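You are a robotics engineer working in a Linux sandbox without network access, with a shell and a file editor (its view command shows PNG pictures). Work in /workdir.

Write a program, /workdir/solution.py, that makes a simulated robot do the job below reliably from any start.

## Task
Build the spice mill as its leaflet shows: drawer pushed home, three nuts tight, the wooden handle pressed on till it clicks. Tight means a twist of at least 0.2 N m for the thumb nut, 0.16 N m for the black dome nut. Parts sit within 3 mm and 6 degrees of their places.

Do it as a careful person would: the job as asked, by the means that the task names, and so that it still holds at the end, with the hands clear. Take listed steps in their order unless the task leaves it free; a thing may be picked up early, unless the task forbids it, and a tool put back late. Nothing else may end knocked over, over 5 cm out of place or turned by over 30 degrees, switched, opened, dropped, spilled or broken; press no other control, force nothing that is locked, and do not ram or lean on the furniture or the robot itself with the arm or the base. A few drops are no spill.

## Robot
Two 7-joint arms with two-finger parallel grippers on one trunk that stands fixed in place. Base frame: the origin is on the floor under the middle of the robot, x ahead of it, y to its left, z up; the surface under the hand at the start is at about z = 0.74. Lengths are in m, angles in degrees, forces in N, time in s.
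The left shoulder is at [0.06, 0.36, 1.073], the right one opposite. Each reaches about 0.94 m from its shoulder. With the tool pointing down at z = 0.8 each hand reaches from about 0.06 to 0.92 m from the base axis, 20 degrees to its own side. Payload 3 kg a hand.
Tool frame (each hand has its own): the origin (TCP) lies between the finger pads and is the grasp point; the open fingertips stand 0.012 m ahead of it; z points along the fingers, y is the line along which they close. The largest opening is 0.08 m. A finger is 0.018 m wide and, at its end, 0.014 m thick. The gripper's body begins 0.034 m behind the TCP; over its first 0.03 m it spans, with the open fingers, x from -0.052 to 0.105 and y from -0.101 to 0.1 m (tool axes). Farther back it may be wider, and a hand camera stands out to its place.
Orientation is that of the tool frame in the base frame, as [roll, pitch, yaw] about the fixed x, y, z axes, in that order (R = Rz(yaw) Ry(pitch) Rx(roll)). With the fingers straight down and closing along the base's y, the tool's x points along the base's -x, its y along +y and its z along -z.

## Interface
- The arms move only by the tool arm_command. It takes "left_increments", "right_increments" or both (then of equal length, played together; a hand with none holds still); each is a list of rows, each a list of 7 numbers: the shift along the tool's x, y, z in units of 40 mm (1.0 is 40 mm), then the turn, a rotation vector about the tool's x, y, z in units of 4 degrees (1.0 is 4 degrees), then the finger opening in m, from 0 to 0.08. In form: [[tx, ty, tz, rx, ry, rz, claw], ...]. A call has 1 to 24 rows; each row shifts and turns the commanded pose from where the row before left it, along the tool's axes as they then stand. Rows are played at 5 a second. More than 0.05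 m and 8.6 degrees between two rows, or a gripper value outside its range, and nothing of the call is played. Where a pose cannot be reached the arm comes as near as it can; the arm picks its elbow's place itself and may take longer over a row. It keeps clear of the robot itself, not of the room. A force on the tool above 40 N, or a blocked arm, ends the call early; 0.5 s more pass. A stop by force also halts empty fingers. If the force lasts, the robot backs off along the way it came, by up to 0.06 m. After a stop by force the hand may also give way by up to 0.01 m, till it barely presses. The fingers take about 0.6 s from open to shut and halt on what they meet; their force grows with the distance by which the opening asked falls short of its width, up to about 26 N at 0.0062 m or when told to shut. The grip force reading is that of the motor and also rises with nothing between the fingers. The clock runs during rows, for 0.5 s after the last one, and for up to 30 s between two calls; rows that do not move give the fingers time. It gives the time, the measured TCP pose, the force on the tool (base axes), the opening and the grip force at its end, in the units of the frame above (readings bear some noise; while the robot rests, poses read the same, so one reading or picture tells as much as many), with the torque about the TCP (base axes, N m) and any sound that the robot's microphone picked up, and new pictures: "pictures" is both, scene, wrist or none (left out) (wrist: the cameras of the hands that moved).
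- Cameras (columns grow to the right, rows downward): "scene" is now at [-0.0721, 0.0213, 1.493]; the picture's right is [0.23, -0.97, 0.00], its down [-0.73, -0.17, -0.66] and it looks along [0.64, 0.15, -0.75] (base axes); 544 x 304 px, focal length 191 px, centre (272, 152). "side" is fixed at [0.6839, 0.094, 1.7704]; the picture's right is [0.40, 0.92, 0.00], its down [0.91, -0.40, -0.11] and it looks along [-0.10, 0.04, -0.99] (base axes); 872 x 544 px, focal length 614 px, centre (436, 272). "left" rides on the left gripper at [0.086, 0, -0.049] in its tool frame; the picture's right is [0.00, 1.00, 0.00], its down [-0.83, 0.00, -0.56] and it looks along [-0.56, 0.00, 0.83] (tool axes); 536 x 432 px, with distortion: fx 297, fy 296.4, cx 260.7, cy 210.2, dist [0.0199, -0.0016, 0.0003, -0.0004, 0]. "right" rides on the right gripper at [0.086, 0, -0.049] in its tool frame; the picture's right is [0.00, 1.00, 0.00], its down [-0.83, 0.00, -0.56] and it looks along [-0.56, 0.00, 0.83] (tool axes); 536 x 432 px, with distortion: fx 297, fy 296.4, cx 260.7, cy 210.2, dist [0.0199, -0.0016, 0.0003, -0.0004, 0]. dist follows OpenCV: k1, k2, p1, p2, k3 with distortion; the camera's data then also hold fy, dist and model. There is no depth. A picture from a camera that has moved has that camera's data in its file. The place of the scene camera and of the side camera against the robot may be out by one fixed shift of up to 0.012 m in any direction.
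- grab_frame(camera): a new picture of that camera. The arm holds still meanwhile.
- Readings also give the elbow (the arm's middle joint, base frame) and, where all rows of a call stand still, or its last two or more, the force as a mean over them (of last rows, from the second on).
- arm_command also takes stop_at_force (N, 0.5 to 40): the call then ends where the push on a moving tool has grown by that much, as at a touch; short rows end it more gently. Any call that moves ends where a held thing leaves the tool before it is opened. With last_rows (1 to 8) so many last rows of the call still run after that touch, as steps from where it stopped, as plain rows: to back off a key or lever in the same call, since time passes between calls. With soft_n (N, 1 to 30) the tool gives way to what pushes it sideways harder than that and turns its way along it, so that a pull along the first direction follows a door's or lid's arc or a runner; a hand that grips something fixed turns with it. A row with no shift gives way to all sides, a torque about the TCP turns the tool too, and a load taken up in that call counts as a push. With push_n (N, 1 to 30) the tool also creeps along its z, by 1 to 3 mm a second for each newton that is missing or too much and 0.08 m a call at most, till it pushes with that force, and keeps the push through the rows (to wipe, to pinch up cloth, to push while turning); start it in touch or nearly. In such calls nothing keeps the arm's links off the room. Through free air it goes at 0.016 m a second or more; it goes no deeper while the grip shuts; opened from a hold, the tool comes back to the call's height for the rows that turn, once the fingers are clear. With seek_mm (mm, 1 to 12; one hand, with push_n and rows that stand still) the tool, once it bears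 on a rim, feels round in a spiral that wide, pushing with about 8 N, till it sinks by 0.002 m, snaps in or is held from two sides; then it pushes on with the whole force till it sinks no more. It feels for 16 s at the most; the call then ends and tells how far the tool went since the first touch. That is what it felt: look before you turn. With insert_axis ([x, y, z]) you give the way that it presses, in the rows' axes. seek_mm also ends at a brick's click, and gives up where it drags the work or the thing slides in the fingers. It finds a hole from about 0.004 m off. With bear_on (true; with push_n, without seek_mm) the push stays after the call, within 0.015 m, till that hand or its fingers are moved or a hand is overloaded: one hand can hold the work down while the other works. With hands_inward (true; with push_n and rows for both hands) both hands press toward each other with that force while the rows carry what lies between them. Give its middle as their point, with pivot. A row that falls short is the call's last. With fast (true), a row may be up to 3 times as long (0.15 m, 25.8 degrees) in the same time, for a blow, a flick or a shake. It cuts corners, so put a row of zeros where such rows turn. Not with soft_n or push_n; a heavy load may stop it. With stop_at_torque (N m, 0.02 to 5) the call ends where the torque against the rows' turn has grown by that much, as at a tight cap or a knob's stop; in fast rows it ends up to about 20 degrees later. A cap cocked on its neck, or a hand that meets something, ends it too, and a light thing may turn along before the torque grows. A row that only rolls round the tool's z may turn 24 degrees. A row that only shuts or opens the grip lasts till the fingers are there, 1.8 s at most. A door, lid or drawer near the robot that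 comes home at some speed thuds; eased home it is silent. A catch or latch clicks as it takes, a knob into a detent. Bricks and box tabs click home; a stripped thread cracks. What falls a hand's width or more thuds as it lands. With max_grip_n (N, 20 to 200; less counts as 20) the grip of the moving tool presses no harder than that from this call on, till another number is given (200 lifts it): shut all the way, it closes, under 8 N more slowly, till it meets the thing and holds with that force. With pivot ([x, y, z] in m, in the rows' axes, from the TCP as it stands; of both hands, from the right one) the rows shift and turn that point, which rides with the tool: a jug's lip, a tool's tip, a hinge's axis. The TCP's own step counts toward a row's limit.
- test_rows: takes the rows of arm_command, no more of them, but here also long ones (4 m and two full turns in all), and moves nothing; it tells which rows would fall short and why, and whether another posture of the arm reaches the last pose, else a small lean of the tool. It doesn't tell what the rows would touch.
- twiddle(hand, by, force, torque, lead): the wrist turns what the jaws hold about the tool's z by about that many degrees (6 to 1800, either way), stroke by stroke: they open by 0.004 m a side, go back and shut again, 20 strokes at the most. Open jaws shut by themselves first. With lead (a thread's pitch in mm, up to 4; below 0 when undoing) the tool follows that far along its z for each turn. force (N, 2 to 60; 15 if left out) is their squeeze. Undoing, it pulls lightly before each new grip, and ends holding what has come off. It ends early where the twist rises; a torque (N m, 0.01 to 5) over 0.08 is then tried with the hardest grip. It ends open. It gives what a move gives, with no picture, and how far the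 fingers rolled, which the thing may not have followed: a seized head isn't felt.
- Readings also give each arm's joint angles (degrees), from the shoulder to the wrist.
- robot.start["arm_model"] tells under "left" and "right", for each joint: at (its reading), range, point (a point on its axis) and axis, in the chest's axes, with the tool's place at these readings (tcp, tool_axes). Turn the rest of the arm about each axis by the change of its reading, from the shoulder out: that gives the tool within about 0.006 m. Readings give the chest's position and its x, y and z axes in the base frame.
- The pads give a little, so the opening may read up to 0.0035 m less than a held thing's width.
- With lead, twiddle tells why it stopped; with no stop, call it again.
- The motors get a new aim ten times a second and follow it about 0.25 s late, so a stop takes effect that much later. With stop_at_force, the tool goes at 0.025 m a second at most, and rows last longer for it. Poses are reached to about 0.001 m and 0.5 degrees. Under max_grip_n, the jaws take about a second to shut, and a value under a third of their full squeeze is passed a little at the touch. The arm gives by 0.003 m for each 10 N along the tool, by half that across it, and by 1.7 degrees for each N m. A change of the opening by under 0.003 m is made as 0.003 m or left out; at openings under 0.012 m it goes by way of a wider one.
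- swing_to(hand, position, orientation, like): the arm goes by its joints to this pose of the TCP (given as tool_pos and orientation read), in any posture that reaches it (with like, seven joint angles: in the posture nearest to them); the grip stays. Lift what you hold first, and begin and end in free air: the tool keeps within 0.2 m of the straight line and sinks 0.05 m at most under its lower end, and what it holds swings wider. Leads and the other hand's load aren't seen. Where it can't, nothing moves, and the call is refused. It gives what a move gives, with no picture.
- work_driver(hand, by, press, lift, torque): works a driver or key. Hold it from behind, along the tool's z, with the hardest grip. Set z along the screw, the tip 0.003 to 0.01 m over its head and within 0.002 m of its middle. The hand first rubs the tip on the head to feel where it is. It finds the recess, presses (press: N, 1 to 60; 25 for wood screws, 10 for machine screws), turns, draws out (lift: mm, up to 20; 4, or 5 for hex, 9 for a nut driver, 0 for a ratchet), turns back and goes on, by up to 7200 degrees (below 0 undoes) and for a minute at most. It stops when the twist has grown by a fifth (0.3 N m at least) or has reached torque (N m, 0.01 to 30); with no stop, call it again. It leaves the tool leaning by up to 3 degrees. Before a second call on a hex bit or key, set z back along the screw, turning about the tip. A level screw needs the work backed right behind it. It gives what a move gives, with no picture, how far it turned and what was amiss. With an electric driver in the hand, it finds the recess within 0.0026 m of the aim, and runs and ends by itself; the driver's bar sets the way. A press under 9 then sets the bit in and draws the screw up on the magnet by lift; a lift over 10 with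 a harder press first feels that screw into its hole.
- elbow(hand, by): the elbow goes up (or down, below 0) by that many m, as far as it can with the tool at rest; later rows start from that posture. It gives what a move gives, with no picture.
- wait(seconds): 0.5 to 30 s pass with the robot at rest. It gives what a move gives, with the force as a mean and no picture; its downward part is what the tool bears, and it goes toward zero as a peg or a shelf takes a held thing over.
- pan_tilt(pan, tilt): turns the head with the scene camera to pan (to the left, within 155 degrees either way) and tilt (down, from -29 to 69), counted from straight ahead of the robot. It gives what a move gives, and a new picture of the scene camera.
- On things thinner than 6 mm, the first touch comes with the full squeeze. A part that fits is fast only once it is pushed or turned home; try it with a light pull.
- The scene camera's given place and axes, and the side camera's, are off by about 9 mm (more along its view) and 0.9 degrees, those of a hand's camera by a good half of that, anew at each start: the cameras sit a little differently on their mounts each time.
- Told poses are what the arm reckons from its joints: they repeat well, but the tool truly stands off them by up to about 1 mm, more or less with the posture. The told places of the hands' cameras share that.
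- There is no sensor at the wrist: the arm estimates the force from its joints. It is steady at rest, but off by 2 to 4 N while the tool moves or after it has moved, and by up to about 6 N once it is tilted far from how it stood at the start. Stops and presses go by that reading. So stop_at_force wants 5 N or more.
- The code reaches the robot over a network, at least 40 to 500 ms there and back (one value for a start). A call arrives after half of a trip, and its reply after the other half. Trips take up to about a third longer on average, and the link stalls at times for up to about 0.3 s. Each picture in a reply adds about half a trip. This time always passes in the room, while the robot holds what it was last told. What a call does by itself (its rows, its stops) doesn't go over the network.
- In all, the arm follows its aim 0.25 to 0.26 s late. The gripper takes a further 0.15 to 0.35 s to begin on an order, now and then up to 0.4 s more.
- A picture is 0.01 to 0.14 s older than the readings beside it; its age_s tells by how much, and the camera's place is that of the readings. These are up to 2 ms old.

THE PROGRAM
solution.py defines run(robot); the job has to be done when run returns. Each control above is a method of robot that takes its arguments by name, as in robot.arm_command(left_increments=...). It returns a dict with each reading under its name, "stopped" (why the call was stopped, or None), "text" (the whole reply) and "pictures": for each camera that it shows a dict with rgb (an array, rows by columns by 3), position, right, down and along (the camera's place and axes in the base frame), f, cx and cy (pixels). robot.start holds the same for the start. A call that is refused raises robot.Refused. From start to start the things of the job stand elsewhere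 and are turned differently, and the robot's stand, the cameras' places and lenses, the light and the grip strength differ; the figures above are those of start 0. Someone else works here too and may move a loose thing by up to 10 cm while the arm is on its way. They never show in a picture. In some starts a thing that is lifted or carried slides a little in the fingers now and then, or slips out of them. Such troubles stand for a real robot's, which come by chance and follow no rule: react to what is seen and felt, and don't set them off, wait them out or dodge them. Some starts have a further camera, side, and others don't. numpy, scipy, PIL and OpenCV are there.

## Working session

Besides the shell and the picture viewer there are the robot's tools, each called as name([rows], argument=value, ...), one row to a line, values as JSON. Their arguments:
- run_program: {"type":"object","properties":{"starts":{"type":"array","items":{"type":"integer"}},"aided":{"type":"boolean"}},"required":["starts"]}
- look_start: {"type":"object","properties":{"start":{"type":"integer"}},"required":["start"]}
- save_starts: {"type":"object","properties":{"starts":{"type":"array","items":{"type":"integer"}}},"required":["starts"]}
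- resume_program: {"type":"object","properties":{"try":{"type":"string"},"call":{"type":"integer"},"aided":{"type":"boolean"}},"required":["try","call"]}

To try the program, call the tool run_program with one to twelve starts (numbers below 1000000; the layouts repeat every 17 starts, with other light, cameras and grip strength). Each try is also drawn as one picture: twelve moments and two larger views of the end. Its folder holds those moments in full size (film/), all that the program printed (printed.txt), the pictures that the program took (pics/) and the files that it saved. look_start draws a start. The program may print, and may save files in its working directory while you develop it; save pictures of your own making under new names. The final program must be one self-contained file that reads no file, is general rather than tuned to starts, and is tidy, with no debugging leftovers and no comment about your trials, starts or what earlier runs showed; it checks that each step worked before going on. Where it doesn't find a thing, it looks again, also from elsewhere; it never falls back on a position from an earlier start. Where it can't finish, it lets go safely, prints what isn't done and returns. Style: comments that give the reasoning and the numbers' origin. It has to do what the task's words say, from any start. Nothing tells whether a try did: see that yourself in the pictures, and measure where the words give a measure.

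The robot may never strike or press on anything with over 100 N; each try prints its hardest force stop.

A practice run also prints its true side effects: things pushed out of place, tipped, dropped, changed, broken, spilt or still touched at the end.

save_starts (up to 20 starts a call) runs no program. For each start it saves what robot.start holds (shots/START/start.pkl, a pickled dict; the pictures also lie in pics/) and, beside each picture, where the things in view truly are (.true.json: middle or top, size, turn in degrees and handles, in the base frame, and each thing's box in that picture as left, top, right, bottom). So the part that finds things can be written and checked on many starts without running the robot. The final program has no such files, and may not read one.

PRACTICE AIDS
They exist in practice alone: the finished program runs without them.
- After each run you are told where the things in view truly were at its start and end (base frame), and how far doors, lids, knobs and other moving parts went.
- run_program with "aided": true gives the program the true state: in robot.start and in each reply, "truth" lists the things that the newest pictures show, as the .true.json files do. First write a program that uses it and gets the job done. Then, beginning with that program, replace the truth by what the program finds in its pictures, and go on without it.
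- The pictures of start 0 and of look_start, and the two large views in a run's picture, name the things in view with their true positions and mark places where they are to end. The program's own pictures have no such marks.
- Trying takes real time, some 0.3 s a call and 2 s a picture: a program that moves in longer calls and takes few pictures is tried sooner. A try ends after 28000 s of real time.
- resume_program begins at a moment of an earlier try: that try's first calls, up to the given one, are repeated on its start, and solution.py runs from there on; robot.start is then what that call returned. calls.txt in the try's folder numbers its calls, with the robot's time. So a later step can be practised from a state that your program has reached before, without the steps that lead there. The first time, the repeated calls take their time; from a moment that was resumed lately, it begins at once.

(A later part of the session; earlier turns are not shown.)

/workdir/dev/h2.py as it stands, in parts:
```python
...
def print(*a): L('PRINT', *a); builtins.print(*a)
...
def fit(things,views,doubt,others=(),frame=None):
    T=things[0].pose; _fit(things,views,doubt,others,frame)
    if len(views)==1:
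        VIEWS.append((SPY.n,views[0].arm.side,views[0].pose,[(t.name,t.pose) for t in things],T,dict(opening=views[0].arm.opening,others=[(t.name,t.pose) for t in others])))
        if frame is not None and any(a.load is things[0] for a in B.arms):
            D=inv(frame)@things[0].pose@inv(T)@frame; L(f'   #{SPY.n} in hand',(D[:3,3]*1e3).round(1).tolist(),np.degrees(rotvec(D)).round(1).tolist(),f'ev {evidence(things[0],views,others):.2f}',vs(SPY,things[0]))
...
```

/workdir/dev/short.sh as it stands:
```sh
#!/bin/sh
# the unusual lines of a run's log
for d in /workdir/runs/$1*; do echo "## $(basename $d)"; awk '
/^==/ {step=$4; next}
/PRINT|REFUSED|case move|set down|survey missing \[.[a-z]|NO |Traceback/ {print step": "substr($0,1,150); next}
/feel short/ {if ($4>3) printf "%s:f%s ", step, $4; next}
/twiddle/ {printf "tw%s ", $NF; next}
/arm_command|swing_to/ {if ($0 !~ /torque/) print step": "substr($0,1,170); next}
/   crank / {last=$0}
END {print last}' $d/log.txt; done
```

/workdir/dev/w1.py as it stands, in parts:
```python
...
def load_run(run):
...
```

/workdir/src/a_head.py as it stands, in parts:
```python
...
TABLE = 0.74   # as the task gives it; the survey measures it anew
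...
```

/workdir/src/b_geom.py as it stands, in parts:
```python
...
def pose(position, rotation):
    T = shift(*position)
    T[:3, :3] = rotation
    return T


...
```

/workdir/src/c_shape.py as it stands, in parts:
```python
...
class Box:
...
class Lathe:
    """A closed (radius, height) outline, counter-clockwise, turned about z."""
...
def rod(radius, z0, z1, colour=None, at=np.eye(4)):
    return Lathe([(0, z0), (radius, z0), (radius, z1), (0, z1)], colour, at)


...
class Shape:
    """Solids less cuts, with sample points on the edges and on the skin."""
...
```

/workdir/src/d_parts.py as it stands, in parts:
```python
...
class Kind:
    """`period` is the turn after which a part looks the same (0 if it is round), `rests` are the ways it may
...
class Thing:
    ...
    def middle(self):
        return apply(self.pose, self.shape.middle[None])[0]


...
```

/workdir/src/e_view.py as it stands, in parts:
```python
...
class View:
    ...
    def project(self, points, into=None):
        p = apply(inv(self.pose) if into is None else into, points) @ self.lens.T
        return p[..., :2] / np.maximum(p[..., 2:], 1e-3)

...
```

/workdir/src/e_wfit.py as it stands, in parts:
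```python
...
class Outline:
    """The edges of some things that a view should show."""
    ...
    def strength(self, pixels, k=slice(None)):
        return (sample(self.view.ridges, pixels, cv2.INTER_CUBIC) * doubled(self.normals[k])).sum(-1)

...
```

```bash
cd /workdir && ls runs | tail -8; sh dev/short.sh 033; grep -n "in hand" runs/033*/log.txt runs/029*/log.txt | sed 's/.*start//' | cut -c1-150
```

```text
029_start4
030_start4
031_start4
032_start4
033_start0
033_start15
033_start2
033_start7
## 033_start0
case:   case move (array([0.57, 0.12]), -45, 'right')
drawer: PRINT Attempt 1 failed: no hand can get at the drawer.
drawer: PRINT Attempt 2 failed: no hand can get at the drawer.
drawer: PRINT Attempt 3 failed: no hand can get at the drawer.
drawer: PRINT Attempt 4 failed: no hand can get at the drawer.
drawer: PRINT Not done: drawer, ring, spindle, hopper, bar, nut, nut, washer, collar, crank, dome, handle 200 calls, t=428, cpu 251

## 033_start15
case:   #46 survey missing ['handle'] [0.464 0.09 ] -95
case:   case move (array([0.45, 0.06]), -60, 'right')
drawer:f57.9 drawer:f57.8 drawer:f5.6 ring:     #100 swing_to left [-13.2, -19.4, 10.9] stopped (left hand): the held thing left the tool; the commanded pose is now the measured one  
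ring: PRINT Attempt 1 failed: the ring slipped out of the fingers.
ring:   #148 survey missing ['handle'] [0.45 0.06] -58
spindle:f6.3 nut:f6.0 nut:f6.0 nut:f7.6 nut:f6.9 tw449.0 tw248.0 nut:f9.9 nut:f10.0 nut:f9.9 nut:f10.1 nut:f10.1 nut:f10.0 nut:f9.9 nut:f9.9 nut:f9.4 nut:f9.2 nut:f9.7 nut:f9.9 nut:f9.7 nut:f10.1 nut:f9.7 nut:f9.8 nut:f9.5 nut:f9.4 nut: PRINT Attempt 1 failed: the nut does not go on.
nut:   #372 survey missing ['nut', 'handle'] [0.451 0.059] -58
nut:   #378 set down
nut:f10.9 nut:f11.1 nut:f10.9 nut:f11.0 nut:f11.0 nut:f10.9 nut:f11.0 nut:f10.8 nut:f10.7 nut:f10.0 nut:f10.2 nut:f10.2 nut:f10.8 nut:f10.8 nut:f10.5 nut:f10.4 nut:f10.3 nut:f10.6 nut: PRINT Attempt 2 failed: the nut does not go on.
nut:   #488 survey missing ['nut', 'handle'] [0.451 0.059] -57
nut:f5.2 nut:   #494 set down
nut:f9.3 nut:f9.4 nut:f9.1 nut:f9.2 nut:f9.1 nut:f9.3 nut:f9.3 nut:f9.4 nut:f8.9 nut:f8.6 nut:f8.7 nut:f8.4 nut:f8.4 nut:f9.0 nut:f9.0 nut:f9.2 nut:f9.0 nut:f9.0 nut: PRINT Attempt 3 failed: the nut does not go on.
nut:   #606 survey missing ['nut', 'handle'] [0.451 0.059] -58
nut:   #612 set down
nut:    #614 measure nutx1 1v edge 0.13 col 0.41 NO err [-148.8, -6.8, 0.5] tilt 0/0
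nut: PRINT Attempt 4 failed: the nut is not where it was.
nut: PRINT Not done: nut, washer, collar, crank, dome, handle 615 calls, t=1014, cpu 136

## 033_start2
case:   case move (array([0.51 , 0.255]), -75, 'left')
case:     #54 arm_command left [-3.4, -1.2, 7.2] stopped in row 1 (left hand): the force on the tool passed its limit at 40 N (the readings are from after the   
drawer: PRINT Attempt 1 failed: no hand has room to get there.
drawer:f7.9 drawer: PRINT Attempt 2 failed: the drawer is not home.
drawer:f3.6 spindle:f22.0 spindle:f21.8 spindle:f21.5 spindle:f21.6 spindle:f21.6 spindle:f21.9 spindle:f21.7 spindle:f21.9 spindle:f21.7 spindle:f5.2 spindle:f5.3 spindle:f5.3 spindle:f5.6 spindle:f5.6 spindle:f5.5 spindle:f5.6 spindle:f5.7 spindle:f5.4 spindle: PRINT Attempt 1 failed: the spindle does not go on.
spindle:   #314 survey missing ['spindle'] [0.509 0.255] -80
spindle:   #320 set down
spindle:f6.6 spindle:f6.7 spindle:f6.8 spindle:f6.7 spindle:f6.7 spindle:f6.5 spindle:f6.6 spindle:f6.5 spindle:f6.4 spindle:f5.5 spindle:f5.4 spindle:f6.4 spindle:f6.3 spindle:f6.6 spindle:f6.4 spindle:f6.3 spindle:f6.3 spindle:f6.2 spindle: PRINT Attempt 2 failed: the spindle does not go on.
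spindle:   #431 survey missing ['spindle'] [0.509 0.255] -80
spindle:   #437 set down
spindle:f22.5 spindle:f22.6 tw410.0 tw530.0 tw12.0 tw360.0 nut: PRINT Attempt 1 failed: the nut is not tight on its seat.
tw441.0 tw257.0 nut:f7.3 nut:f8.1 tw212.0 tw184.0 tw298.0 tw342.0 nut: PRINT Attempt 1 failed: the nut is not tight on its seat.
tw265.0 tw509.0 tw131.0 tw1.0 collar:    #720 measure collarx1 1v edge 0.07 col 0.08 NO err [46.2, 37.7, -0.2] tilt 0/0
collar: PRINT Attempt 1 failed: the collar is not where it was.
collar:    #767 measure collarx1 5v edge 0.08 col 0.08 NO err [46.2, 37.7, -0.2] tilt 0/0
crank:f8.8 crank:f7.8 crank:f8.0 crank:f7.8 tw331.0 tw419.0 tw780.0 tw440.0 dome: PRINT Attempt 1 failed: the dome is not tight on its seat.
tw65.0 handle:f13.8 handle:f13.8 handle:f13.8 handle:f13.9 handle:f14.0 handle:f13.6 handle:f13.9 handle:f13.8 handle:f13.7 handle:f14.0 handle:f11.8 handle:     #993 arm_command left [-2.9, 1.3, 27.7] None snap 
handle: PRINT The mill is built. 999 calls, t=2631, cpu 200
   crank -1.9 d-s -117 s-c 1 c-m -1
## 033_start7
case:   case move (array([0.405, 0.12 ]), -45, 'left')
drawer: PRINT Attempt 1 failed: the fingers did not close on the drawer.
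drawer:    #118 measure drawerx1 5v edge 0.07 col 0.30 NO err [65.6, -38.1, -0.2] yaw 0.4 tilt 0/0
drawer:   #132 set down
spindle:f21.9 spindle:f22.9 spindle:f22.9 spindle:f23.0 spindle:f21.7 spindle:f21.1 spindle:f6.9 spindle:f6.5 spindle:f6.1 spindle:f6.6 nut:f6.4 nut:f6.4 nut:f6.5 tw490.0 tw369.0 tw355.0 tw583.0 nut: PRINT Attempt 1 failed: the nut is not tight on its seat.
tw200.0 nut:f5.8 tw75.0 tw342.0 tw289.0 tw589.0 crank:f8.5 crank:f9.2 crank:f9.6 crank:f9.4 tw841.0 tw421.0 tw559.0 tw244.0 handle:     #527 arm_command right [-2.7, -4.0, 25.5] None snap 
handle: PRINT The mill is built. 540 calls, t=1831, cpu 131
   crank -0.9 d-s -129 s-c 2 c-m 0
15/log.txt:10:   #68 in hand [0.1, -0.5, -1.4] [0.1, -0.0, -0.4] ev 0.35 err [0.0, 0.7, -0.2] yaw -0.4 tilt 1/1
15/log.txt:34:   #160 in hand [-0.9, -0.1, -0.1] [0.0, -0.7, 0.0] ev 0.39 err [1.2, 0.1, -0.9] tilt 1/0
15/log.txt:42:   #175 in hand [-0.4, -0.0, -0.2] [0.1, -1.9, 0.0] ev 0.36 err [1.4, -1.3, -0.4] tilt 2/0
15/log.txt:51:   #193 in hand [-0.7, 0.2, -0.6] [-0.5, 1.0, -0.1] ev 0.48 err [-0.1, 0.5, -0.8] tilt 1/1
15/log.txt:60:   #212 in hand [-0.3, -0.4, 0.3] [0.1, -2.3, -0.1] ev 0.60 err [-0.4, -0.5, -0.8] yaw 0.6 tilt 2/2
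15/log.txt:69:   #230 in hand [-0.4, 0.0, -0.4] [0.0, 1.0, -0.0] ev 0.45 err [-0.1, 0.5, 0.0] tilt 1/0
15/log.txt:91:   #268 in hand [-1.6, -0.0, -1.9] [0.0, -1.5, 0.0] ev 0.12 err [-65.4, 106.0, 21.9] tilt 2/0
15/log.txt:119:   #387 in hand [-1.8, -0.0, -2.5] [-0.0, -1.0, 0.0] ev 0.19 err [-68.8, 105.4, 23.1] tilt 1/0
15/log.txt:147:   #504 in hand [-2.0, 0.1, -2.1] [-0.0, -0.4, -0.0] ev 0.06 err [-66.1, 108.0, 22.4] tilt 1/0
2/log.txt:11:   #69 in hand [-0.1, 0.1, 0.1] [-0.2, 0.1, -0.3] ev 0.41 err [-0.9, -0.3, -0.5] yaw -0.6 tilt 0/0
2/log.txt:40:   #197 in hand [-0.0, 0.0, -0.2] [-0.1, -0.9, -0.0] ev 0.27 err [0.2, -1.1, -1.3] tilt 1/0
2/log.txt:48:   #213 in hand [-0.2, 0.1, -0.1] [-0.1, -1.8, -0.0] ev 0.27 err [2.5, -3.1, -1.1] tilt 2/0
2/log.txt:75:   #330 in hand [-0.4, 0.0, -0.9] [-0.1, -1.7, 0.0] ev 0.29 err [2.1, -2.1, 0.0] tilt 2/0
2/log.txt:102:   #447 in hand [0.2, 0.1, -0.1] [-0.1, -2.0, 0.0] ev 0.29 err [0.6, -3.8, -0.7] tilt 2/0
2/log.txt:112:   #468 in hand [0.3, 0.1, -0.9] [-0.7, -0.4, 0.0] ev 0.41 err [0.4, -1.2, -0.4] tilt 1/1
2/log.txt:121:   #485 in hand [-0.6, 0.0, 0.3] [-0.0, -0.1, 0.1] ev 0.64 err [-0.7, -0.9, -1.3] yaw -0.3 tilt 0/0
2/log.txt:129:   #502 in hand [-0.3, 0.0, -0.9] [-0.0, 0.3, 0.0] ev 0.41 err [0.4, -0.2, -0.5] tilt 0/0
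2/log.txt:160:   #597 in hand [-0.5, 0.1, -0.2] [0.0, 1.6, 0.0] ev 0.49 err [-0.3, -0.8, -0.4] tilt 2/0
2/log.txt:195:   #709 in hand [-0.5, 0.2, -0.4] [-0.0, 0.9, 0.0] ev 0.55 err [-0.8, 0.7, 0.1] tilt 1/0
2/log.txt:209:   #778 in hand [-0.2, 0.0, -0.2] [-0.0, -1.1, 0.0] ev 0.53 err [-0.5, -0.6, 0.3] tilt 1/0
2/log.txt:218:   #794 in hand [-0.0, 0.4, -0.3] [0.1, -1.3, -0.4] ev 0.68 err [-1.1, -0.3, -1.8] yaw -0.4 tilt 2/2
2/log.txt:234:   #827 in hand [0.0, 0.0, -1.3] [-0.0, -0.3, -0.0] ev 0.45 err [0.7, -0.9, -0.4] tilt 0/0
2/log.txt:273:   #949 in hand [1.1, 0.1, -1.0] [0.0, -0.5, -0.0] ev 0.16 err [0.4, -0.7, -0.8] tilt 2/2
7/log.txt:19:   #142 in hand [0.5, 0.1, -1.5] [-0.1, 0.9, -0.4] ev 0.27 err [0.7, -0.1, -0.3] yaw -0.4 tilt 1/0
7/log.txt:33:   #166 in hand [-0.9, 0.1, -0.2] [0.1, -1.1, 0.0] ev 0.32 err [-1.0, 0.3, -0.8] tilt 1/0
7/log.txt:42:   #181 in hand [-0.4, 0.0, -1.0] [-0.1, -1.6, -0.0] ev 0.35 err [-2.2, 0.2, -0.1] tilt 2/0
7/log.txt:62:   #226 in hand [-0.1, 0.3, -0.3] [-0.8, 0.4, -0.0] ev 0.40 err [-0.0, -0.5, -1.1] tilt 1/1
7/log.txt:70:   #244 in hand [-0.1, -0.7, 1.6] [-0.0, 0.1, 0.3] ev 0.62 err [-0.4, -2.3, -0.6] yaw 0.6 tilt 0/1
7/log.txt:78:   #261 in hand [-1.1, 0.0, -0.7] [-0.0, 2.2, -0.0] ev 0.42 err [-0.2, -0.2, -0.1] tilt 2/0
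7/log.txt:111:   #362 in hand [-0.5, 0.0, -0.9] [0.0, 1.6, 0.0] ev 0.46 err [0.5, -0.2, -0.2] tilt 2/0
7/log.txt:132:   #401 in hand [1.3, -0.4, 0.6] [0.1, -0.2, 0.1] ev 0.05 err [-0.1, -1.3, 0.4] tilt 0/0
7/log.txt:142:   #417 in hand [-0.9, -0.0, -1.8] [0.0, -0.3, -0.0] ev 0.34 err [-0.4, 0.7, -0.0] tilt 0/0
7/log.txt:152:   #434 in hand [-0.6, -0.4, -0.3] [0.1, -0.0, 0.1] ev 0.52 err [0.9, -0.9, 0.3] yaw 0.2 tilt 0/1
7/log.txt:168:   #463 in hand [-0.0, -0.5, 0.1] [0.1, -0.2, 0.1] ev 0.30 err [-0.2, -1.2, 0.0] tilt 0/0
7/log.txt:197:   #516 in hand [0.7, -0.3, -0.6] [0.0, -0.0, -0.0] ev 0.09 err [0.2, -1.4, -0.3] tilt 3/3
4/log.txt:14:   #106 in hand [0.9, -0.4, -1.0] [-0.2, 0.3, -0.2] ev 0.49 err [0.2, -0.6, -0.7] yaw 0.1 tilt 0/0
4/log.txt:32:   #134 in hand [-1.7, -0.2, 0.3] [0.1, -0.2, 0.0] ev 0.25 err [-0.6, -1.7, -1.9] tilt 0/0
4/log.txt:40:   #149 in hand [0.1, -0.1, -0.6] [0.1, -0.7, 0.0] ev 0.33 err [-1.6, -1.1, 1.0] tilt 1/0
4/log.txt:50:   #165 in hand [-0.5, 0.2, -0.2] [-0.6, 1.4, -0.1] ev 0.48 err [0.2, 1.9, -0.2] tilt 1/1
4/log.txt:62:   #186 in hand [-0.5, -0.2, 0.2] [0.1, -0.4, -0.3] ev 0.63 err [-0.3, -1.4, -0.6] yaw -0.4 tilt 0/0
4/log.txt:70:   #203 in hand [0.7, -0.1, 0.6] [-0.0, -0.5, -0.0] ev 0.40 err [-1.1, 1.7, -0.9] tilt 0/0
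4/log.txt:101:   #245 in hand [0.5, -0.1, 0.5] [0.0, -1.0, -0.0] ev 0.30 err [-3.3, 0.4, -0.2] tilt 1/0
4/log.txt:124:   #277 in hand [-0.6, -0.0, -0.6] [0.0, 1.2, 0.0] ev 0.39 err [0.7, -0.9, 0.3] tilt 1/0
4/log.txt:133:   #295 in hand [-0.9, -0.0, -1.3] [0.0, 0.9, -0.0] ev 0.17 err [-0.7, 0.7, -0.1] tilt 1/0
4/log.txt:142:   #311 in hand [0.0, 0.1, 0.2] [-0.4, 0.3, 0.1] ev 0.71 err [-0.3, -1.4, -1.0] yaw 0.5 tilt 0/0
4/log.txt:152:   #327 in hand [-0.5, -0.1, -0.6] [0.0, -0.5, 0.0] ev 0.49 err [-0.1, 0.9, -0.3] tilt 1/0
4/log.txt:186:   #444 in hand [-0.1, -0.0, -0.1] [-0.0, -0.0, 0.0] ev 0.20 err [1.1, 0.9, -0.6] tilt 0/1
```

```bash
cd /workdir && cat dev/w1.py dev/m4.py; sed -n 44,52p runs/033_start2/log.txt; cd dev && python w1.py 033_start2 207 213 330 447
```

```text
# overlay single-view fits of a run:  python w1.py RUN [call numbers]
exec(open('/workdir/dev/lib.py').read())
def load_run(run):
    run=glob.glob(f'/workdir/runs/{run}*')[0] if not run.startswith('/') else run
    pics=[f for f in sorted(glob.glob(run+'/pics/*.png'),key=lambda f:int(os.path.basename(f).split('_')[0])) if not os.path.basename(f).startswith('000')]
    grabs=[int(l.split()[0]) for l in open(run+'/calls.txt') if 'grab_frame' in l]
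    st=ld(sorted(glob.glob(run+'/state*.pkl'))[0]); out=[]
    for e in ld(run+'/views.pkl'):
        n,side,P,things,T0=e[:5]; x=e[5] if len(e)>5 else {}
        a=FA(side); a.mount,a.cast=st['arms'][side=='right'][:2]; a.opening=x.get('opening',.066)
        v=View(pic(pics[len(pics)-len(grabs)+grabs.index(n)]),a)
        out.append((n,v,[Thing(KINDS[k],T) for k,T in things],[Thing(KINDS[k],T) for k,T in x.get('others',[])],T0))
    return out
def whole(v,things,others,gain=1.3):
    im=np.clip(v.rgb*gain,0,255).astype(np.uint8); im[v.clear==0]//=2
    o=Outline(things,v,others)
    for p in v.project(o.points): cv2.circle(im,tuple(np.round(p*16).astype(int)),10,(0,255,255),-1,shift=4)
    return im
def parts_of(thing,v,others=()):
    o=Outline([thing],v,others); e=o.support(np.eye(4)[None])[0]/(o.weights.sum()+30)
    p,c=skin_toward(thing,v.eye); s=v.shows(p)&~hidden(p,v.eye,[thing,*others]); col=sample(v.colour,v.project(p[s])[None])[0]; out=f'edge {e:.2f}'
    for n in set(c[s]): k=list(COLOURS)[n]; x=col[c[s]==n]; out+=f' | {k} n{len(x)} like {likeness(x,*COLOURS[k]).mean():.2f} med {np.median(x,0).round(2).tolist()}'
    return out
if __name__=='__main__':
    R=load_run(sys.argv[1]); want=[int(a) for a in sys.argv[2:]]; ims=[]
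    for n,v,things,others,T0 in R:
        if n in want or not want:
            print(n,things[0].name,parts_of(things[0],v,others+things[1:])); im=whole(v,things,others); cv2.putText(im,f'{n} {things[0].name}',(5,20),0,.6,(255,255,255),2); ims.append(im)
    while len(ims)%3: ims.append(ims[0]*0)
    cv2.imwrite('/workdir/pics/w1.png',np.vstack([np.hstack(ims[i:i+3]) for i in range(0,len(ims),3)])[...,::-1])
# refit of part sizes on close-ups of known height
exec(open('w1.py').read().split("if __name__")[0])
R=load_run('029')
def cases(name,ns):
    out=[]
    for n,v,things,others,T0 in R:
        if things[0].name==name and n in ns:
            T=things[0].pose.copy(); z=ns[n]
            if z is not None: T=shift(*T[:2,3],TABLE+z*MM)
            out.append((v,T,[o for o in others if o.name!=name],z))
    return out
def score(make,p,C):
    K=Kind('x',make(*p),0); s=[]
    for v,T,others,z in C:
        t=Thing(K,T); fit([t],[v],(1.5,1.5,0 if z is not None else 1.5,0,0,0),others)
        o=Outline([t],v,others); s.append(np.clip(o.strength(v.project(o.points)[None])[0],0,1)@o.weights/o.weights.sum())
    return np.mean(s)
def tune(name,make,p,ns):
    C=cases(name,ns); p=np.array(p,float); best=s0=score(make,p,C)
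    for step in .8,.4,.2:
        for rep in range(2):
            for i in range(len(p)):
                for d in(step,-step):
                    q=p.copy(); q[i]+=d; s=score(make,q,C)
                    if s>best: best,p=s,q; break
    print(name,len(C),p.round(1),f'{s0:.3f}->{best:.3f}',flush=True)
J={
'nut':(lambda R,h,n,b,r:Shape([Lathe([(b,0),(r,0),(r,n),(R,n),(R,h),(b,h)],'brass')]),(13.3,15,4,3.3,8.8),{196:0,238:0,203:None,245:None,226:118.6,236:113,256:118.6,266:113}),
'ring':(lambda R,h,b:Shape([tube(b,R,0,h,'iron')]),(23,22,17),{126:0,134:None,139:56}),
'washer':(lambda R,h,b:Shape([tube(b,R,0,h,'white')]),(13,4,4.4),{270:14,277:None,283:113}),
'collar':(lambda R,h,b:Shape([tube(b,R,0,h-.5,None),tube(b,R,h-.5,h,'steel')]),(12.3,15,4.4),{287:0,295:None,300:117}),
}
for k in sys.argv[1:]: tune(k,*J[k])
== #202 t=351 spindle
   #205 measure spindlex1 1v edge 0.56 col 0.59 ok err [2.2, -1.5, 0.0] tilt 0/0
  #209 took spindle left lean 0 width 8.0 cost 0.0
   #213 measure casex3 1v edge 0.59 col 0.65 ok err [-0.4, -1.1, -0.0] yaw 0.4 tilt 0/0
   #213 in hand [-0.2, 0.1, -0.1] [-0.1, -1.8, -0.0] ev 0.27 err [2.5, -3.1, -1.1] tilt 2/0
    #215 feel short 22.0
    #218 feel short 21.8
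    #221 feel short 21.5
    #224 feel short 21.6
213 case edge 0.59 | walnut n359 like 0.66 med [-0.7099999785423279, 0.07999999821186066, 0.10000000149011612] | steel n26 like 0.67 med [-0.4099999964237213, -0.07000000029802322, 0.2199999988079071]
213 spindle edge 0.38 | iron n43 like 0.81 med [-0.7699999809265137, -0.14000000059604645, 0.27000001072883606] | steel n38 like 0.64 med [-0.4000000059604645, -0.10000000149011612, 0.23000000417232513]
330 case edge 0.55 | walnut n360 like 0.66 med [-0.7200000286102295, 0.07999999821186066, 0.09000000357627869] | steel n26 like 0.65 med [-0.5, -0.05000000074505806, 0.2199999988079071]
330 spindle edge 0.41 | iron n42 like 0.82 med [-0.8100000023841858, -0.14000000059604645, 0.25999999046325684] | steel n38 like 0.61 med [-0.4399999976158142, -0.11999999731779099, 0.25999999046325684]
447 case edge 0.47 | walnut n374 like 0.38 med [-0.550000011920929, 0.009999999776482582, 0.18000000715255737] | steel n6 like 0.78 med [-0.4300000071525574, -0.14000000059604645, 0.25999999046325684]
447 spindle edge 0.40 | iron n43 like 0.82 med [-0.8999999761581421, -0.10000000149011612, 0.23000000417232513] | steel n37 like 0.67 med [-0.49000000953674316, -0.05000000074505806, 0.15000000596046448]
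```

```bash
cd /workdir/dev && cat > w2.py <<'EOF'
# zoomed overlays: python w2.py RUN name calls...
exec(open('w1.py').read().split("if __name__")[0])
def zoom(v,things,others,S=4,half=(60,80),gain=1.4):
    t=things[0]; c=v.project(t.middle[None])[0]; x0,y0=int(c[0]-half[0]),int(c[1]-half[1])
    M=np.array([[S,0,-S*x0],[0,S,-S*y0]],float)
    im=cv2.warpAffine(np.clip(v.rgb*gain,0,255).astype(np.uint8),M,(2*half[0]*S,2*half[1]*S),flags=cv2.INTER_CUBIC)
    o=Outline(things,v,others)
    for p in v.project(o.points): cv2.circle(im,tuple(np.round((p-[x0,y0])*S*16).astype(int)),18,(0,255,255),-1,shift=4)
    return im
if __name__=='__main__':
    ims=[]
    for spec in sys.argv[2:]:
        run,ns=spec.split(':'); ns=[int(a) for a in ns.split(',')]
        for n,v,things,others,T0 in load_run(run):
            if n in ns and things[0].name==sys.argv[1]:
                im=zoom(v,things,others,3,(65,90)); cv2.putText(im,f'{run} {n}',(5,20),0,.6,(255,255,255),2); ims.append(im)
    while len(ims)%4: ims.append(ims[0]*0)
    cv2.imwrite('/workdir/pics/w1.png',np.vstack([np.hstack(ims[i:i+4]) for i in range(0,len(ims),4)])[...,::-1])
EOF
python w2.py spindle 033_start2:205,213,330,447 033_start7:174,173,181 033_start15:167,175; grep -n "spindlex1 1v" ../runs/033*/log.txt ../runs/029*/log.txt | sed 's/.*start//'
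```

```text
15/log.txt:39:   #168 measure spindlex1 1v edge 0.47 col 0.57 ok err [-0.1, 0.3, 0.0] tilt 0/0
15/log.txt:45:   #183 measure spindlex1 1v edge 0.61 col 0.23 ok err [-0.1, 0.1, 1.6] tilt 1/0
2/log.txt:45:   #205 measure spindlex1 1v edge 0.56 col 0.59 ok err [2.2, -1.5, 0.0] tilt 0/0
2/log.txt:70:   #320 measure spindlex1 1v edge 0.53 col 0.74 ok err [0.8, -2.1, 0.0] tilt 0/0
2/log.txt:72:   #322 measure spindlex1 1v edge 0.52 col 0.77 ok err [0.5, -0.8, 0.0] tilt 0/0
2/log.txt:97:   #437 measure spindlex1 1v edge 0.57 col 0.74 ok err [-1.8, -3.3, 0.0] tilt 0/0
2/log.txt:99:   #439 measure spindlex1 1v edge 0.55 col 0.74 ok err [-1.1, -2.2, 0.0] tilt 0/0
2/log.txt:106:   #458 measure spindlex1 1v edge 0.55 col 0.35 ok err [-0.5, -2.0, -1.7] tilt 0/0
7/log.txt:39:   #174 measure spindlex1 1v edge 0.63 col 0.58 ok err [-1.3, -0.6, 0.0] tilt 0/0
7/log.txt:55:   #216 measure spindlex1 1v edge 0.52 col 0.45 ok err [0.2, -0.6, -0.3] tilt 0/0
4/log.txt:37:   #142 measure spindlex1 1v edge 0.56 col 0.38 ok err [-1.1, -1.6, 0.5] tilt 0/0
4/log.txt:44:   #154 measure spindlex1 1v edge 0.51 col 0.44 ok err [-0.8, -1.5, 1.1] tilt 0/0
```

View /workdir/pics/w1.png

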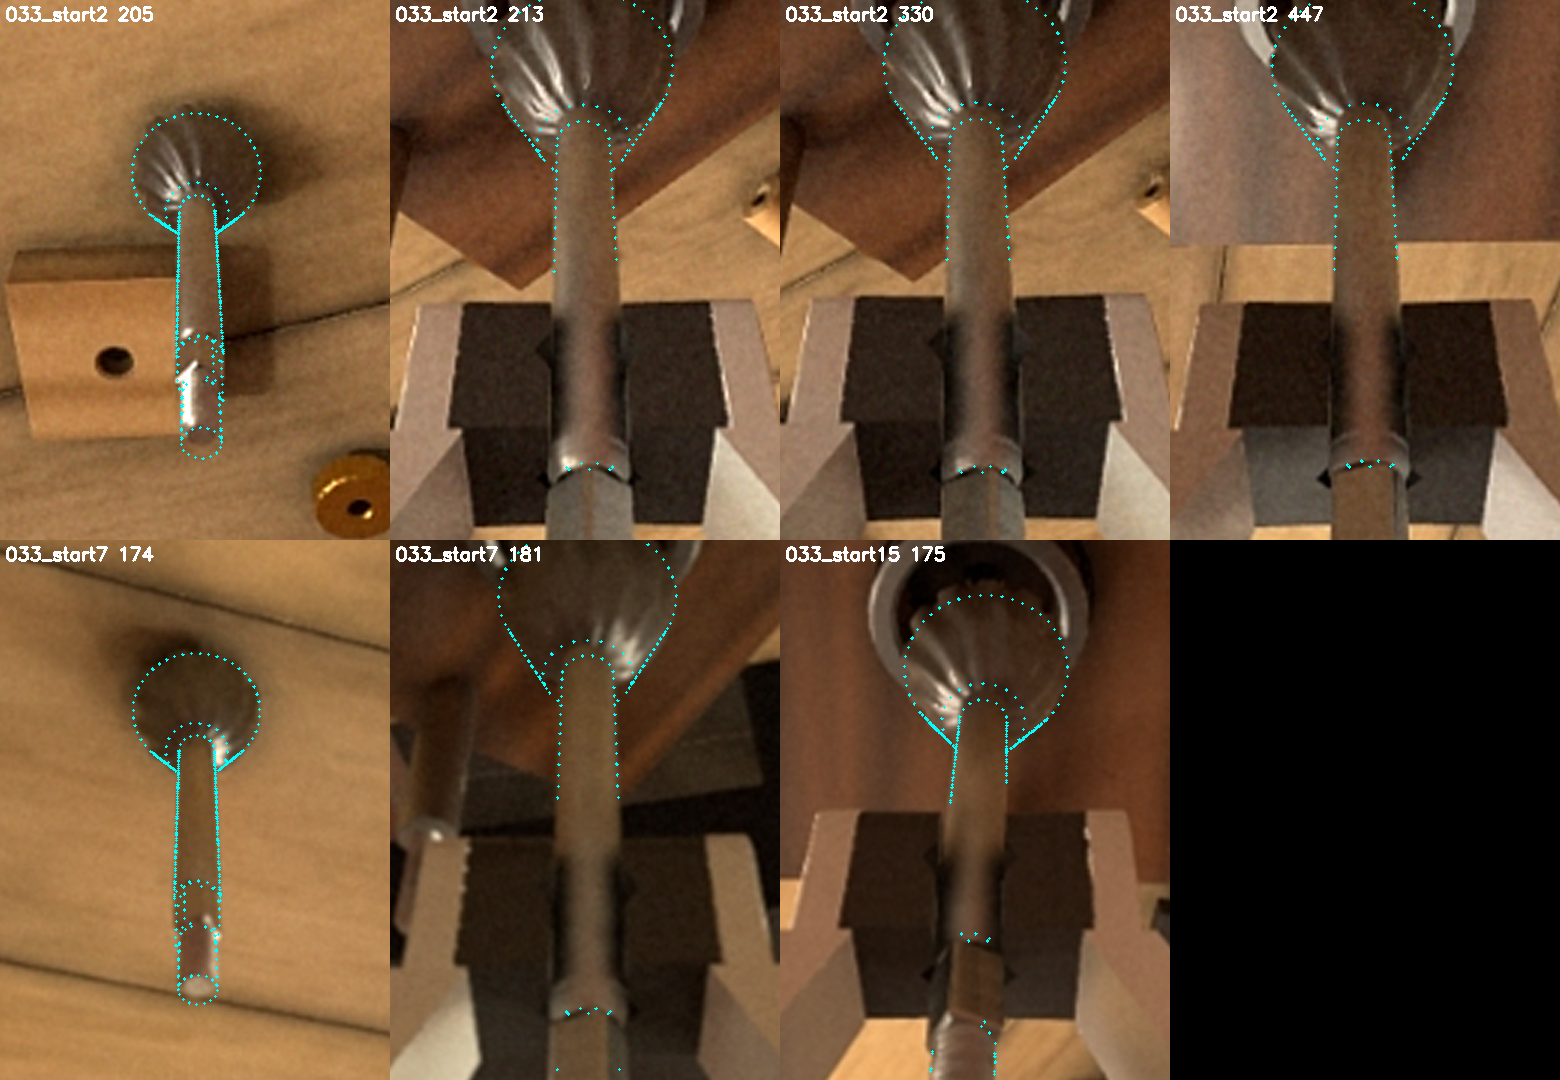

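```bash
cd /workdir/dev && cat > m5.py <<'EOF'
# refit of the spindle on close-ups, upright
exec(open('w1.py').read().split("if __name__")[0])
C=[]
for run,ns in {'033_start2':(205,213,320,322,330,437,439,447),'033_start7':(174,181),'033_start15':(168,175),'029':(142,149)}.items():
    for n,v,things,others,T0 in load_run(run):
        if things[0].name=='spindle' and n in ns:
            inhand=things[0].pose[2,3]>TABLE+.02
            C.append((v,T0.copy() if inhand else things[0].pose.copy(),[o for o in others if o.name!='spindle'],inhand,(run,n)))
def make(R,zr,r2,z2,sh,sq,top,rs=4): return Shape([Lathe([(0, 0), (4, 0), (4, zr), (R, zr), (r2, z2), (0, z2)], "iron"), rod(rs, z2, sh, "steel"),Box((-3, 3), (-3, 3), (sh, sq), "steel"), rod(3, sq, top, "steel")])
def score(p,show=False):
    K=Kind('x',make(*p),0); s=[]
    for v,T,others,inhand,tag in C:
        t=Thing(K,T); fit([t],[v],(1,1,.3 if inhand else 0,0,0,0),others)
        o=Outline([t],v,others); s.append(np.clip(o.strength(v.project(o.points)[None])[0],0,1)@o.weights/o.weights.sum())
        if show: print(tag,((t.pose-T)[:3,3]*1e3).round(1),round(s[-1],2))
    return np.mean(s)
p=np.array((15.5,5,7,25,81,92,104),float); best=s0=score(p,True)
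for R in 14.5,15,15.5:
    print(R,[round(score([R,z,*p[2:]]),3) for z in (5,6,7,8,9,10)],flush=True)
for step in 1.6,.8,.4:
    for rep in range(2):
        for i in range(len(p)):
            for d in(step,-step):
                q=p.copy(); q[i]+=d*(.4 if i==0 else 1); s=score(q)
                if s>best: best,p=s,q; break
print(len(C),p.round(1),f'{s0:.3f}->{best:.3f}',flush=True); score(p,True)
EOF
time python m5.py
```

```text
('033_start2', 205) [ 0. -0.  0.] 0.54
('033_start2', 213) [ 0.9 -0.5  0.1] 0.4
('033_start2', 320) [ 0. -0.  0.] 0.55
('033_start2', 322) [0. 0. 0.] 0.54
('033_start2', 330) [ 2.  -1.3  0.2] 0.4
('033_start2', 437) [-0. -0.  0.] 0.59
('033_start2', 439) [0. 0. 0.] 0.55
('033_start2', 447) [ 0.1  0.7 -0.1] 0.41
('033_start7', 174) [-0.1 -0.   0. ] 0.64
('033_start7', 181) [-1.6  0.3  0.2] 0.46
('033_start15', 168) [ 0. -0.  0.] 0.5
('033_start15', 175) [-0.1  0.  -0. ] 0.48
('029', 142) [-0. -0.  0.] 0.58
('029', 149) [-0.6  0.1  0.1] 0.43
14.5 [np.float64(0.472), np.float64(0.475), np.float64(0.485), np.float64(0.498), np.float64(0.509), np.float64(0.516)]
15 [np.float64(0.487), np.float64(0.497), np.float64(0.507), np.float64(0.512), np.float64(0.521), np.float64(0.525)]
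15.5 [np.float64(0.505), np.float64(0.514), np.float64(0.517), np.float64(0.525), np.float64(0.526), np.float64(0.53)]
14 [ 15.7   7.4   8.2  25.   82.2  90.8 103.2] 0.505->0.544
('033_start2', 205) [-1.3  0.3  0. ] 0.58
('033_start2', 213) [-0.6  0.6 -0.1] 0.47
('033_start2', 320) [-1.2  0.6  0. ] 0.58
('033_start2', 322) [-1.4  0.4  0. ] 0.57
('033_start2', 330) [ 0.5 -0.3  0.1] 0.48
('033_start2', 437) [0.6 1.  0. ] 0.62
('033_start2', 439) [0.2 0.9 0. ] 0.57
('033_start2', 447) [ 0.1  0.7 -0.1] 0.44
('033_start7', 174) [1.1 0.3 0. ] 0.65
('033_start7', 181) [-0.2 -0.   0. ] 0.55
('033_start15', 168) [-0.1  0.2  0. ] 0.5
('033_start15', 175) [ 0.4 -0.7  0. ] 0.54
('029', 142) [0.8 0.5 0. ] 0.58
('029', 149) [-0.5  0.1  0. ] 0.49
real	0m33.557s
user	0m34.206s
sys	0m0.447s
```

```bash
cd /workdir && grep -n -E "twiddle|torque|inspect (nut|dome)" runs/033_start7/log.txt runs/029_start4/log.txt | sed 's/.*start//' | cut -c1-200; ls -t dev/t*.py | head -3; cat $(ls -t dev/t*.py | head -1); head -c 1500 runs/030_start4/printed.txt
```

```text
7/log.txt:85:   inspect nut [-0.6, 0.3, 4.3]
7/log.txt:88:   inspect nut [-0.2, 0.1, 4.8]
7/log.txt:89:    #280 twiddle left [0.7, 1.4, 0.2] None  490.0
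7/log.txt:90:    #281 twiddle left [0.4, -0.2, 0.5] None  369.0
7/log.txt:91:    #282 twiddle left [0.8, 0.3, -0.7] None  355.0
7/log.txt:92:    #285 twiddle left [1.3, 0.0, -0.8] None  583.0
7/log.txt:95:   inspect nut [-0.1, 0.2, 1.5]
7/log.txt:101:   inspect nut [-0.0, -0.0, 1.9]
7/log.txt:102:    #345 twiddle right [0.1, 1.7, -0.3] the twist at the wrist rose to the torque asked for  200.0
7/log.txt:103:    #348 arm_command right [-1.2, 2.2, 0.8] stopped in row 7 (right hand): the torque grew by the amount asked; the commanded pose is now the measured one  
7/log.txt:106:   inspect nut [0.2, 0.3, 1.2]
7/log.txt:116:   inspect nut [-0.0, -0.0, 7.6]
7/log.txt:119:   inspect nut [0.7, 0.3, 5.4]
7/log.txt:120:    #376 twiddle right [-1.2, 1.9, 1.0] the twist at the wrist rose to the torque asked for  75.0
7/log.txt:121:    #380 twiddle right [-1.9, 1.8, 0.1] None  342.0
7/log.txt:122:    #381 twiddle right [-2.2, 1.7, 2.3] None  289.0
7/log.txt:123:    #385 twiddle right [-0.9, -0.3, 1.3] None  589.0
7/log.txt:124:    #388 arm_command right [0.1, 0.3, 2.9] stopped in row 4 (right hand): the torque grew by the amount asked; the commanded pose is now the measured one  
7/log.txt:127:   inspect nut [0.7, 0.1, 1.9]
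7/log.txt:172:   inspect dome [-0.6, 0.3, 5.5]
7/log.txt:178:   inspect dome [-0.7, 0.3, 6.2]
7/log.txt:179:    #482 twiddle right [-1.1, 0.2, 0.5] None  841.0
7/log.txt:180:    #483 twiddle right [-1.8, 0.7, -0.3] None  421.0
7/log.txt:181:    #484 twiddle right [1.0, 0.7, 0.8] None  559.0
7/log.txt:182:    #487 twiddle right [0.9, 0.4, 3.1] the twist at the wrist rose to the torque asked for  244.0
7/log.txt:183:    #490 arm_command right [-1.8, -0.3, 3.3] stopped in row 6 (right hand): the torque grew by the amount asked; the commanded pose is now the measured one  
7/log.txt:186:   inspect dome [-0.4, 0.4, 1.0]
4/log.txt:87:   inspect nut [-0.7, 0.2, 4.0]
4/log.txt:90:   inspect nut [-0.8, 0.3, 3.6]
4/log.txt:91:    #231 twiddle left [0.4525, -0.034, 0.871] [0.1, 1.0, -1.9] None heard None [1080.0, 7]
4/log.txt:92:    #232 twiddle left [0.452, -0.0341, 0.8684] [0.8, -0.8, -1.5] None heard None [960.0, 6]
4/log.txt:93:    #233 twiddle left [0.4518, -0.0341, 0.8683] [-0.6, -1.3, -0.8] the twist at the wrist rose to the torque asked for heard None [134.0, 3]
4/log.txt:96:   inspect nut [-0.7, -0.5, -2.2]
4/log.txt:110:   inspect nut [0.4, 0.3, 4.0]
4/log.txt:113:   inspect nut [0.3, 0.4, 3.8]
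4/log.txt:114:    #261 twiddle left [0.5138, 0.0755, 0.8713] [-0.7, -0.2, -1.4] None heard None [1080.0, 7]
4/log.txt:115:    #262 twiddle left [0.5135, 0.0759, 0.8689] [0.6, 1.9, -0.9] None heard None [1010.0, 7]
4/log.txt:116:    #263 twiddle left [0.5136, 0.0763, 0.8686] [-1.6, -0.2, -0.8] the twist at the wrist rose to the torque asked for heard None [86.0, 3]
4/log.txt:119:   inspect nut [0.6, 0.1, -0.4]
4/log.txt:157:   inspect dome [-0.2, 0.0, 5.6]
4/log.txt:162:   inspect dome [-0.4, -0.2, 5.9]
4/log.txt:163:    #344 twiddle left [0.4815, 0.0211, 0.902] [0.9, 3.3, -0.4] None heard None [1080.0, 7]
4/log.txt:164:    #345 twiddle left [0.4821, 0.0213, 0.8989] [0.4, 0.5, -0.6] None heard None [930.0, 6]
4/log.txt:165:    #346 twiddle left [0.4831, 0.0213, 0.8982] [-0.1, 1.9, -2.1] the twist at the wrist rose to the torque asked for heard None [230.0, 4]
4/log.txt:168:   inspect dome [-0.4, -0.0, 0.1]
dev/t18.py
dev/t17.py
dev/t16.py
def yaws(robot):
    t={x['name']:x for x in robot.grab_frame(camera='left')['truth']}
    d,s,c=(t[n]['yaw'] for n in('black dome nut','mill spindle','red crank'))
    return f'd-s {wrap(d-s):.0f} s-c {wrap(s-c,90):.0f} c {c:.0f}'
def run(robot):
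    a=Arm(robot,'left'); push=np.array([-.857,-.515,0])
    def rep(tag):
        R=a.reading; print(tag,'wr',R['left_ft_torque'][2],f"fork {np.dot(R['right_mean force'],push)*.0835:.3f}",yaws(robot))
    a.call('wait',seconds=1); rep('zero')
    a.call('twiddle',hand='left',by=1080,lead=1,force=30,torque=0.05); print(a.reading['stopped'],a.reading.get('fingers rolled'),[k for k in a.reading if 'left' not in k and 'right' not in k],a.joints[6]); rep('tw')
    a.claw=a.opening
    def roll(d,**k): a.call('arm_command',left_increments=[[0,0,d/360/40,0,0,d/4,a.claw]]+[[0]*6+[a.claw]]*3,**k)
    if a.joints[6]<-130: a.call('arm_command',left_increments=[[0,0,0,0,0,-5,a.claw]]*4+[[0]*6+[a.claw]])
    a.claw=0.0; a.call('arm_command',left_increments=[[0]*7]*8); rep('grip')
    for k in range(11): roll(3); rep(3*k+3)
    for k in range(5): roll(-3); rep('back')
    a.claw=.036; a.call('arm_command',left_increments=[[0]*6+[a.claw]]*8); rep('open')
[ -18.1   25.2   57.1  127.3  -32.1   43.1 -206.9] 0.0391 [(69.0, 0, 0.895), (-67.0, 0, 0.843), (-59.0, 0, 0.884)]
grip tq -0.18 Rf [-4.0, 3.0, 4.2] [(70.0, 0, 0.895), (-66.0, 0, 0.843), (-59.0, 1, 0.883)]
20 tq -0.24 Rf [-4.1, 2.9, 4.1] [(50.0, 0, 0.895), (-68.0, 0, 0.843), (-59.0, 0, 0.884)]
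40 tq -0.21 Rf [-3.9, 3.0, 4.2] [(30.0, 0, 0.895), (-68.0, 0, 0.843), (-58.0, 0, 0.884)]
60 tq -0.14 Rf [-4.1, 3.1, 4.2] [(10.0, 0, 0.895), (-68.0, 0, 0.843), (-58.0, 0, 0.884)]
80 tq -0.11 Rf [-4.0, 2.9, 4.1] [(-10.0, 0, 0.895), (-68.0, 0, 0.843), (-58.0, 0, 0.884)]
88 tq -0.2 Rf [-4.0, 3.0, 4.2] [(-18.0, 0, 0.895), (-68.0, 0, 0.843), (-58.0, 0, 0.884)]
96 tq -0.17 Rf [-4.1, 2.9, 4.2] [(-26.0, 0, 0.895), (-68.0, 0, 0.843), (-58.0, 0, 0.884)]
100 tq -0.15 Rf [-4.1, 3.1, 4.2] [(-30.0, 0, 0.895), (-68.0, 0, 0.843), (-58.0, 0, 0.884)]
104 tq -0.12 Rf [-4.0, 3.0, 4.2] [(-34.0, 0, 0.895), (-68.0, 0, 0.843), (-58.0, 0, 0.884)]
108 tq -0.05 Rf [-4.1, 3.0, 4.0] [(-38.0, 0, 0.895), (-68.0, 0, 0.843), (-58.0, 0, 0.884)]
112 tq -0.13 Rf [-4.0, 3.0, 4.2] [(-42.0, 0, 0.895), (-68.0, 0, 0.843), (-58.0, 0, 0.884)]
116 tq -0.01 Rf [-4.3, 2.9, 4.1] [(-46.0, 0, 0.895), (-68.0, 0, 0.843), (-59.0, 0, 0.884)]
120 tq -0.13 Rf [-4.1, 2.9, 4.3] [(-50.0, 0, 0.895), (-67.0, 0, 0.843), (-58.0, 0, 0.884)]
124 tq -0.15 Rf [-4.1, 3.1, 4.2] [(-54.0, 0, 0.895), (-67.0, 0, 0.843), (-58.0, 0, 0.884)]
128 tq -0.18 Rf [-4.1, 3.0, 4.2] [(-58.0, 0, 0.895), (-68.0, 0, 0.843), (-59.0, 0, 0.884)]
132 tq -0.14 Rf [-4.1, 2.9, 4.
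```

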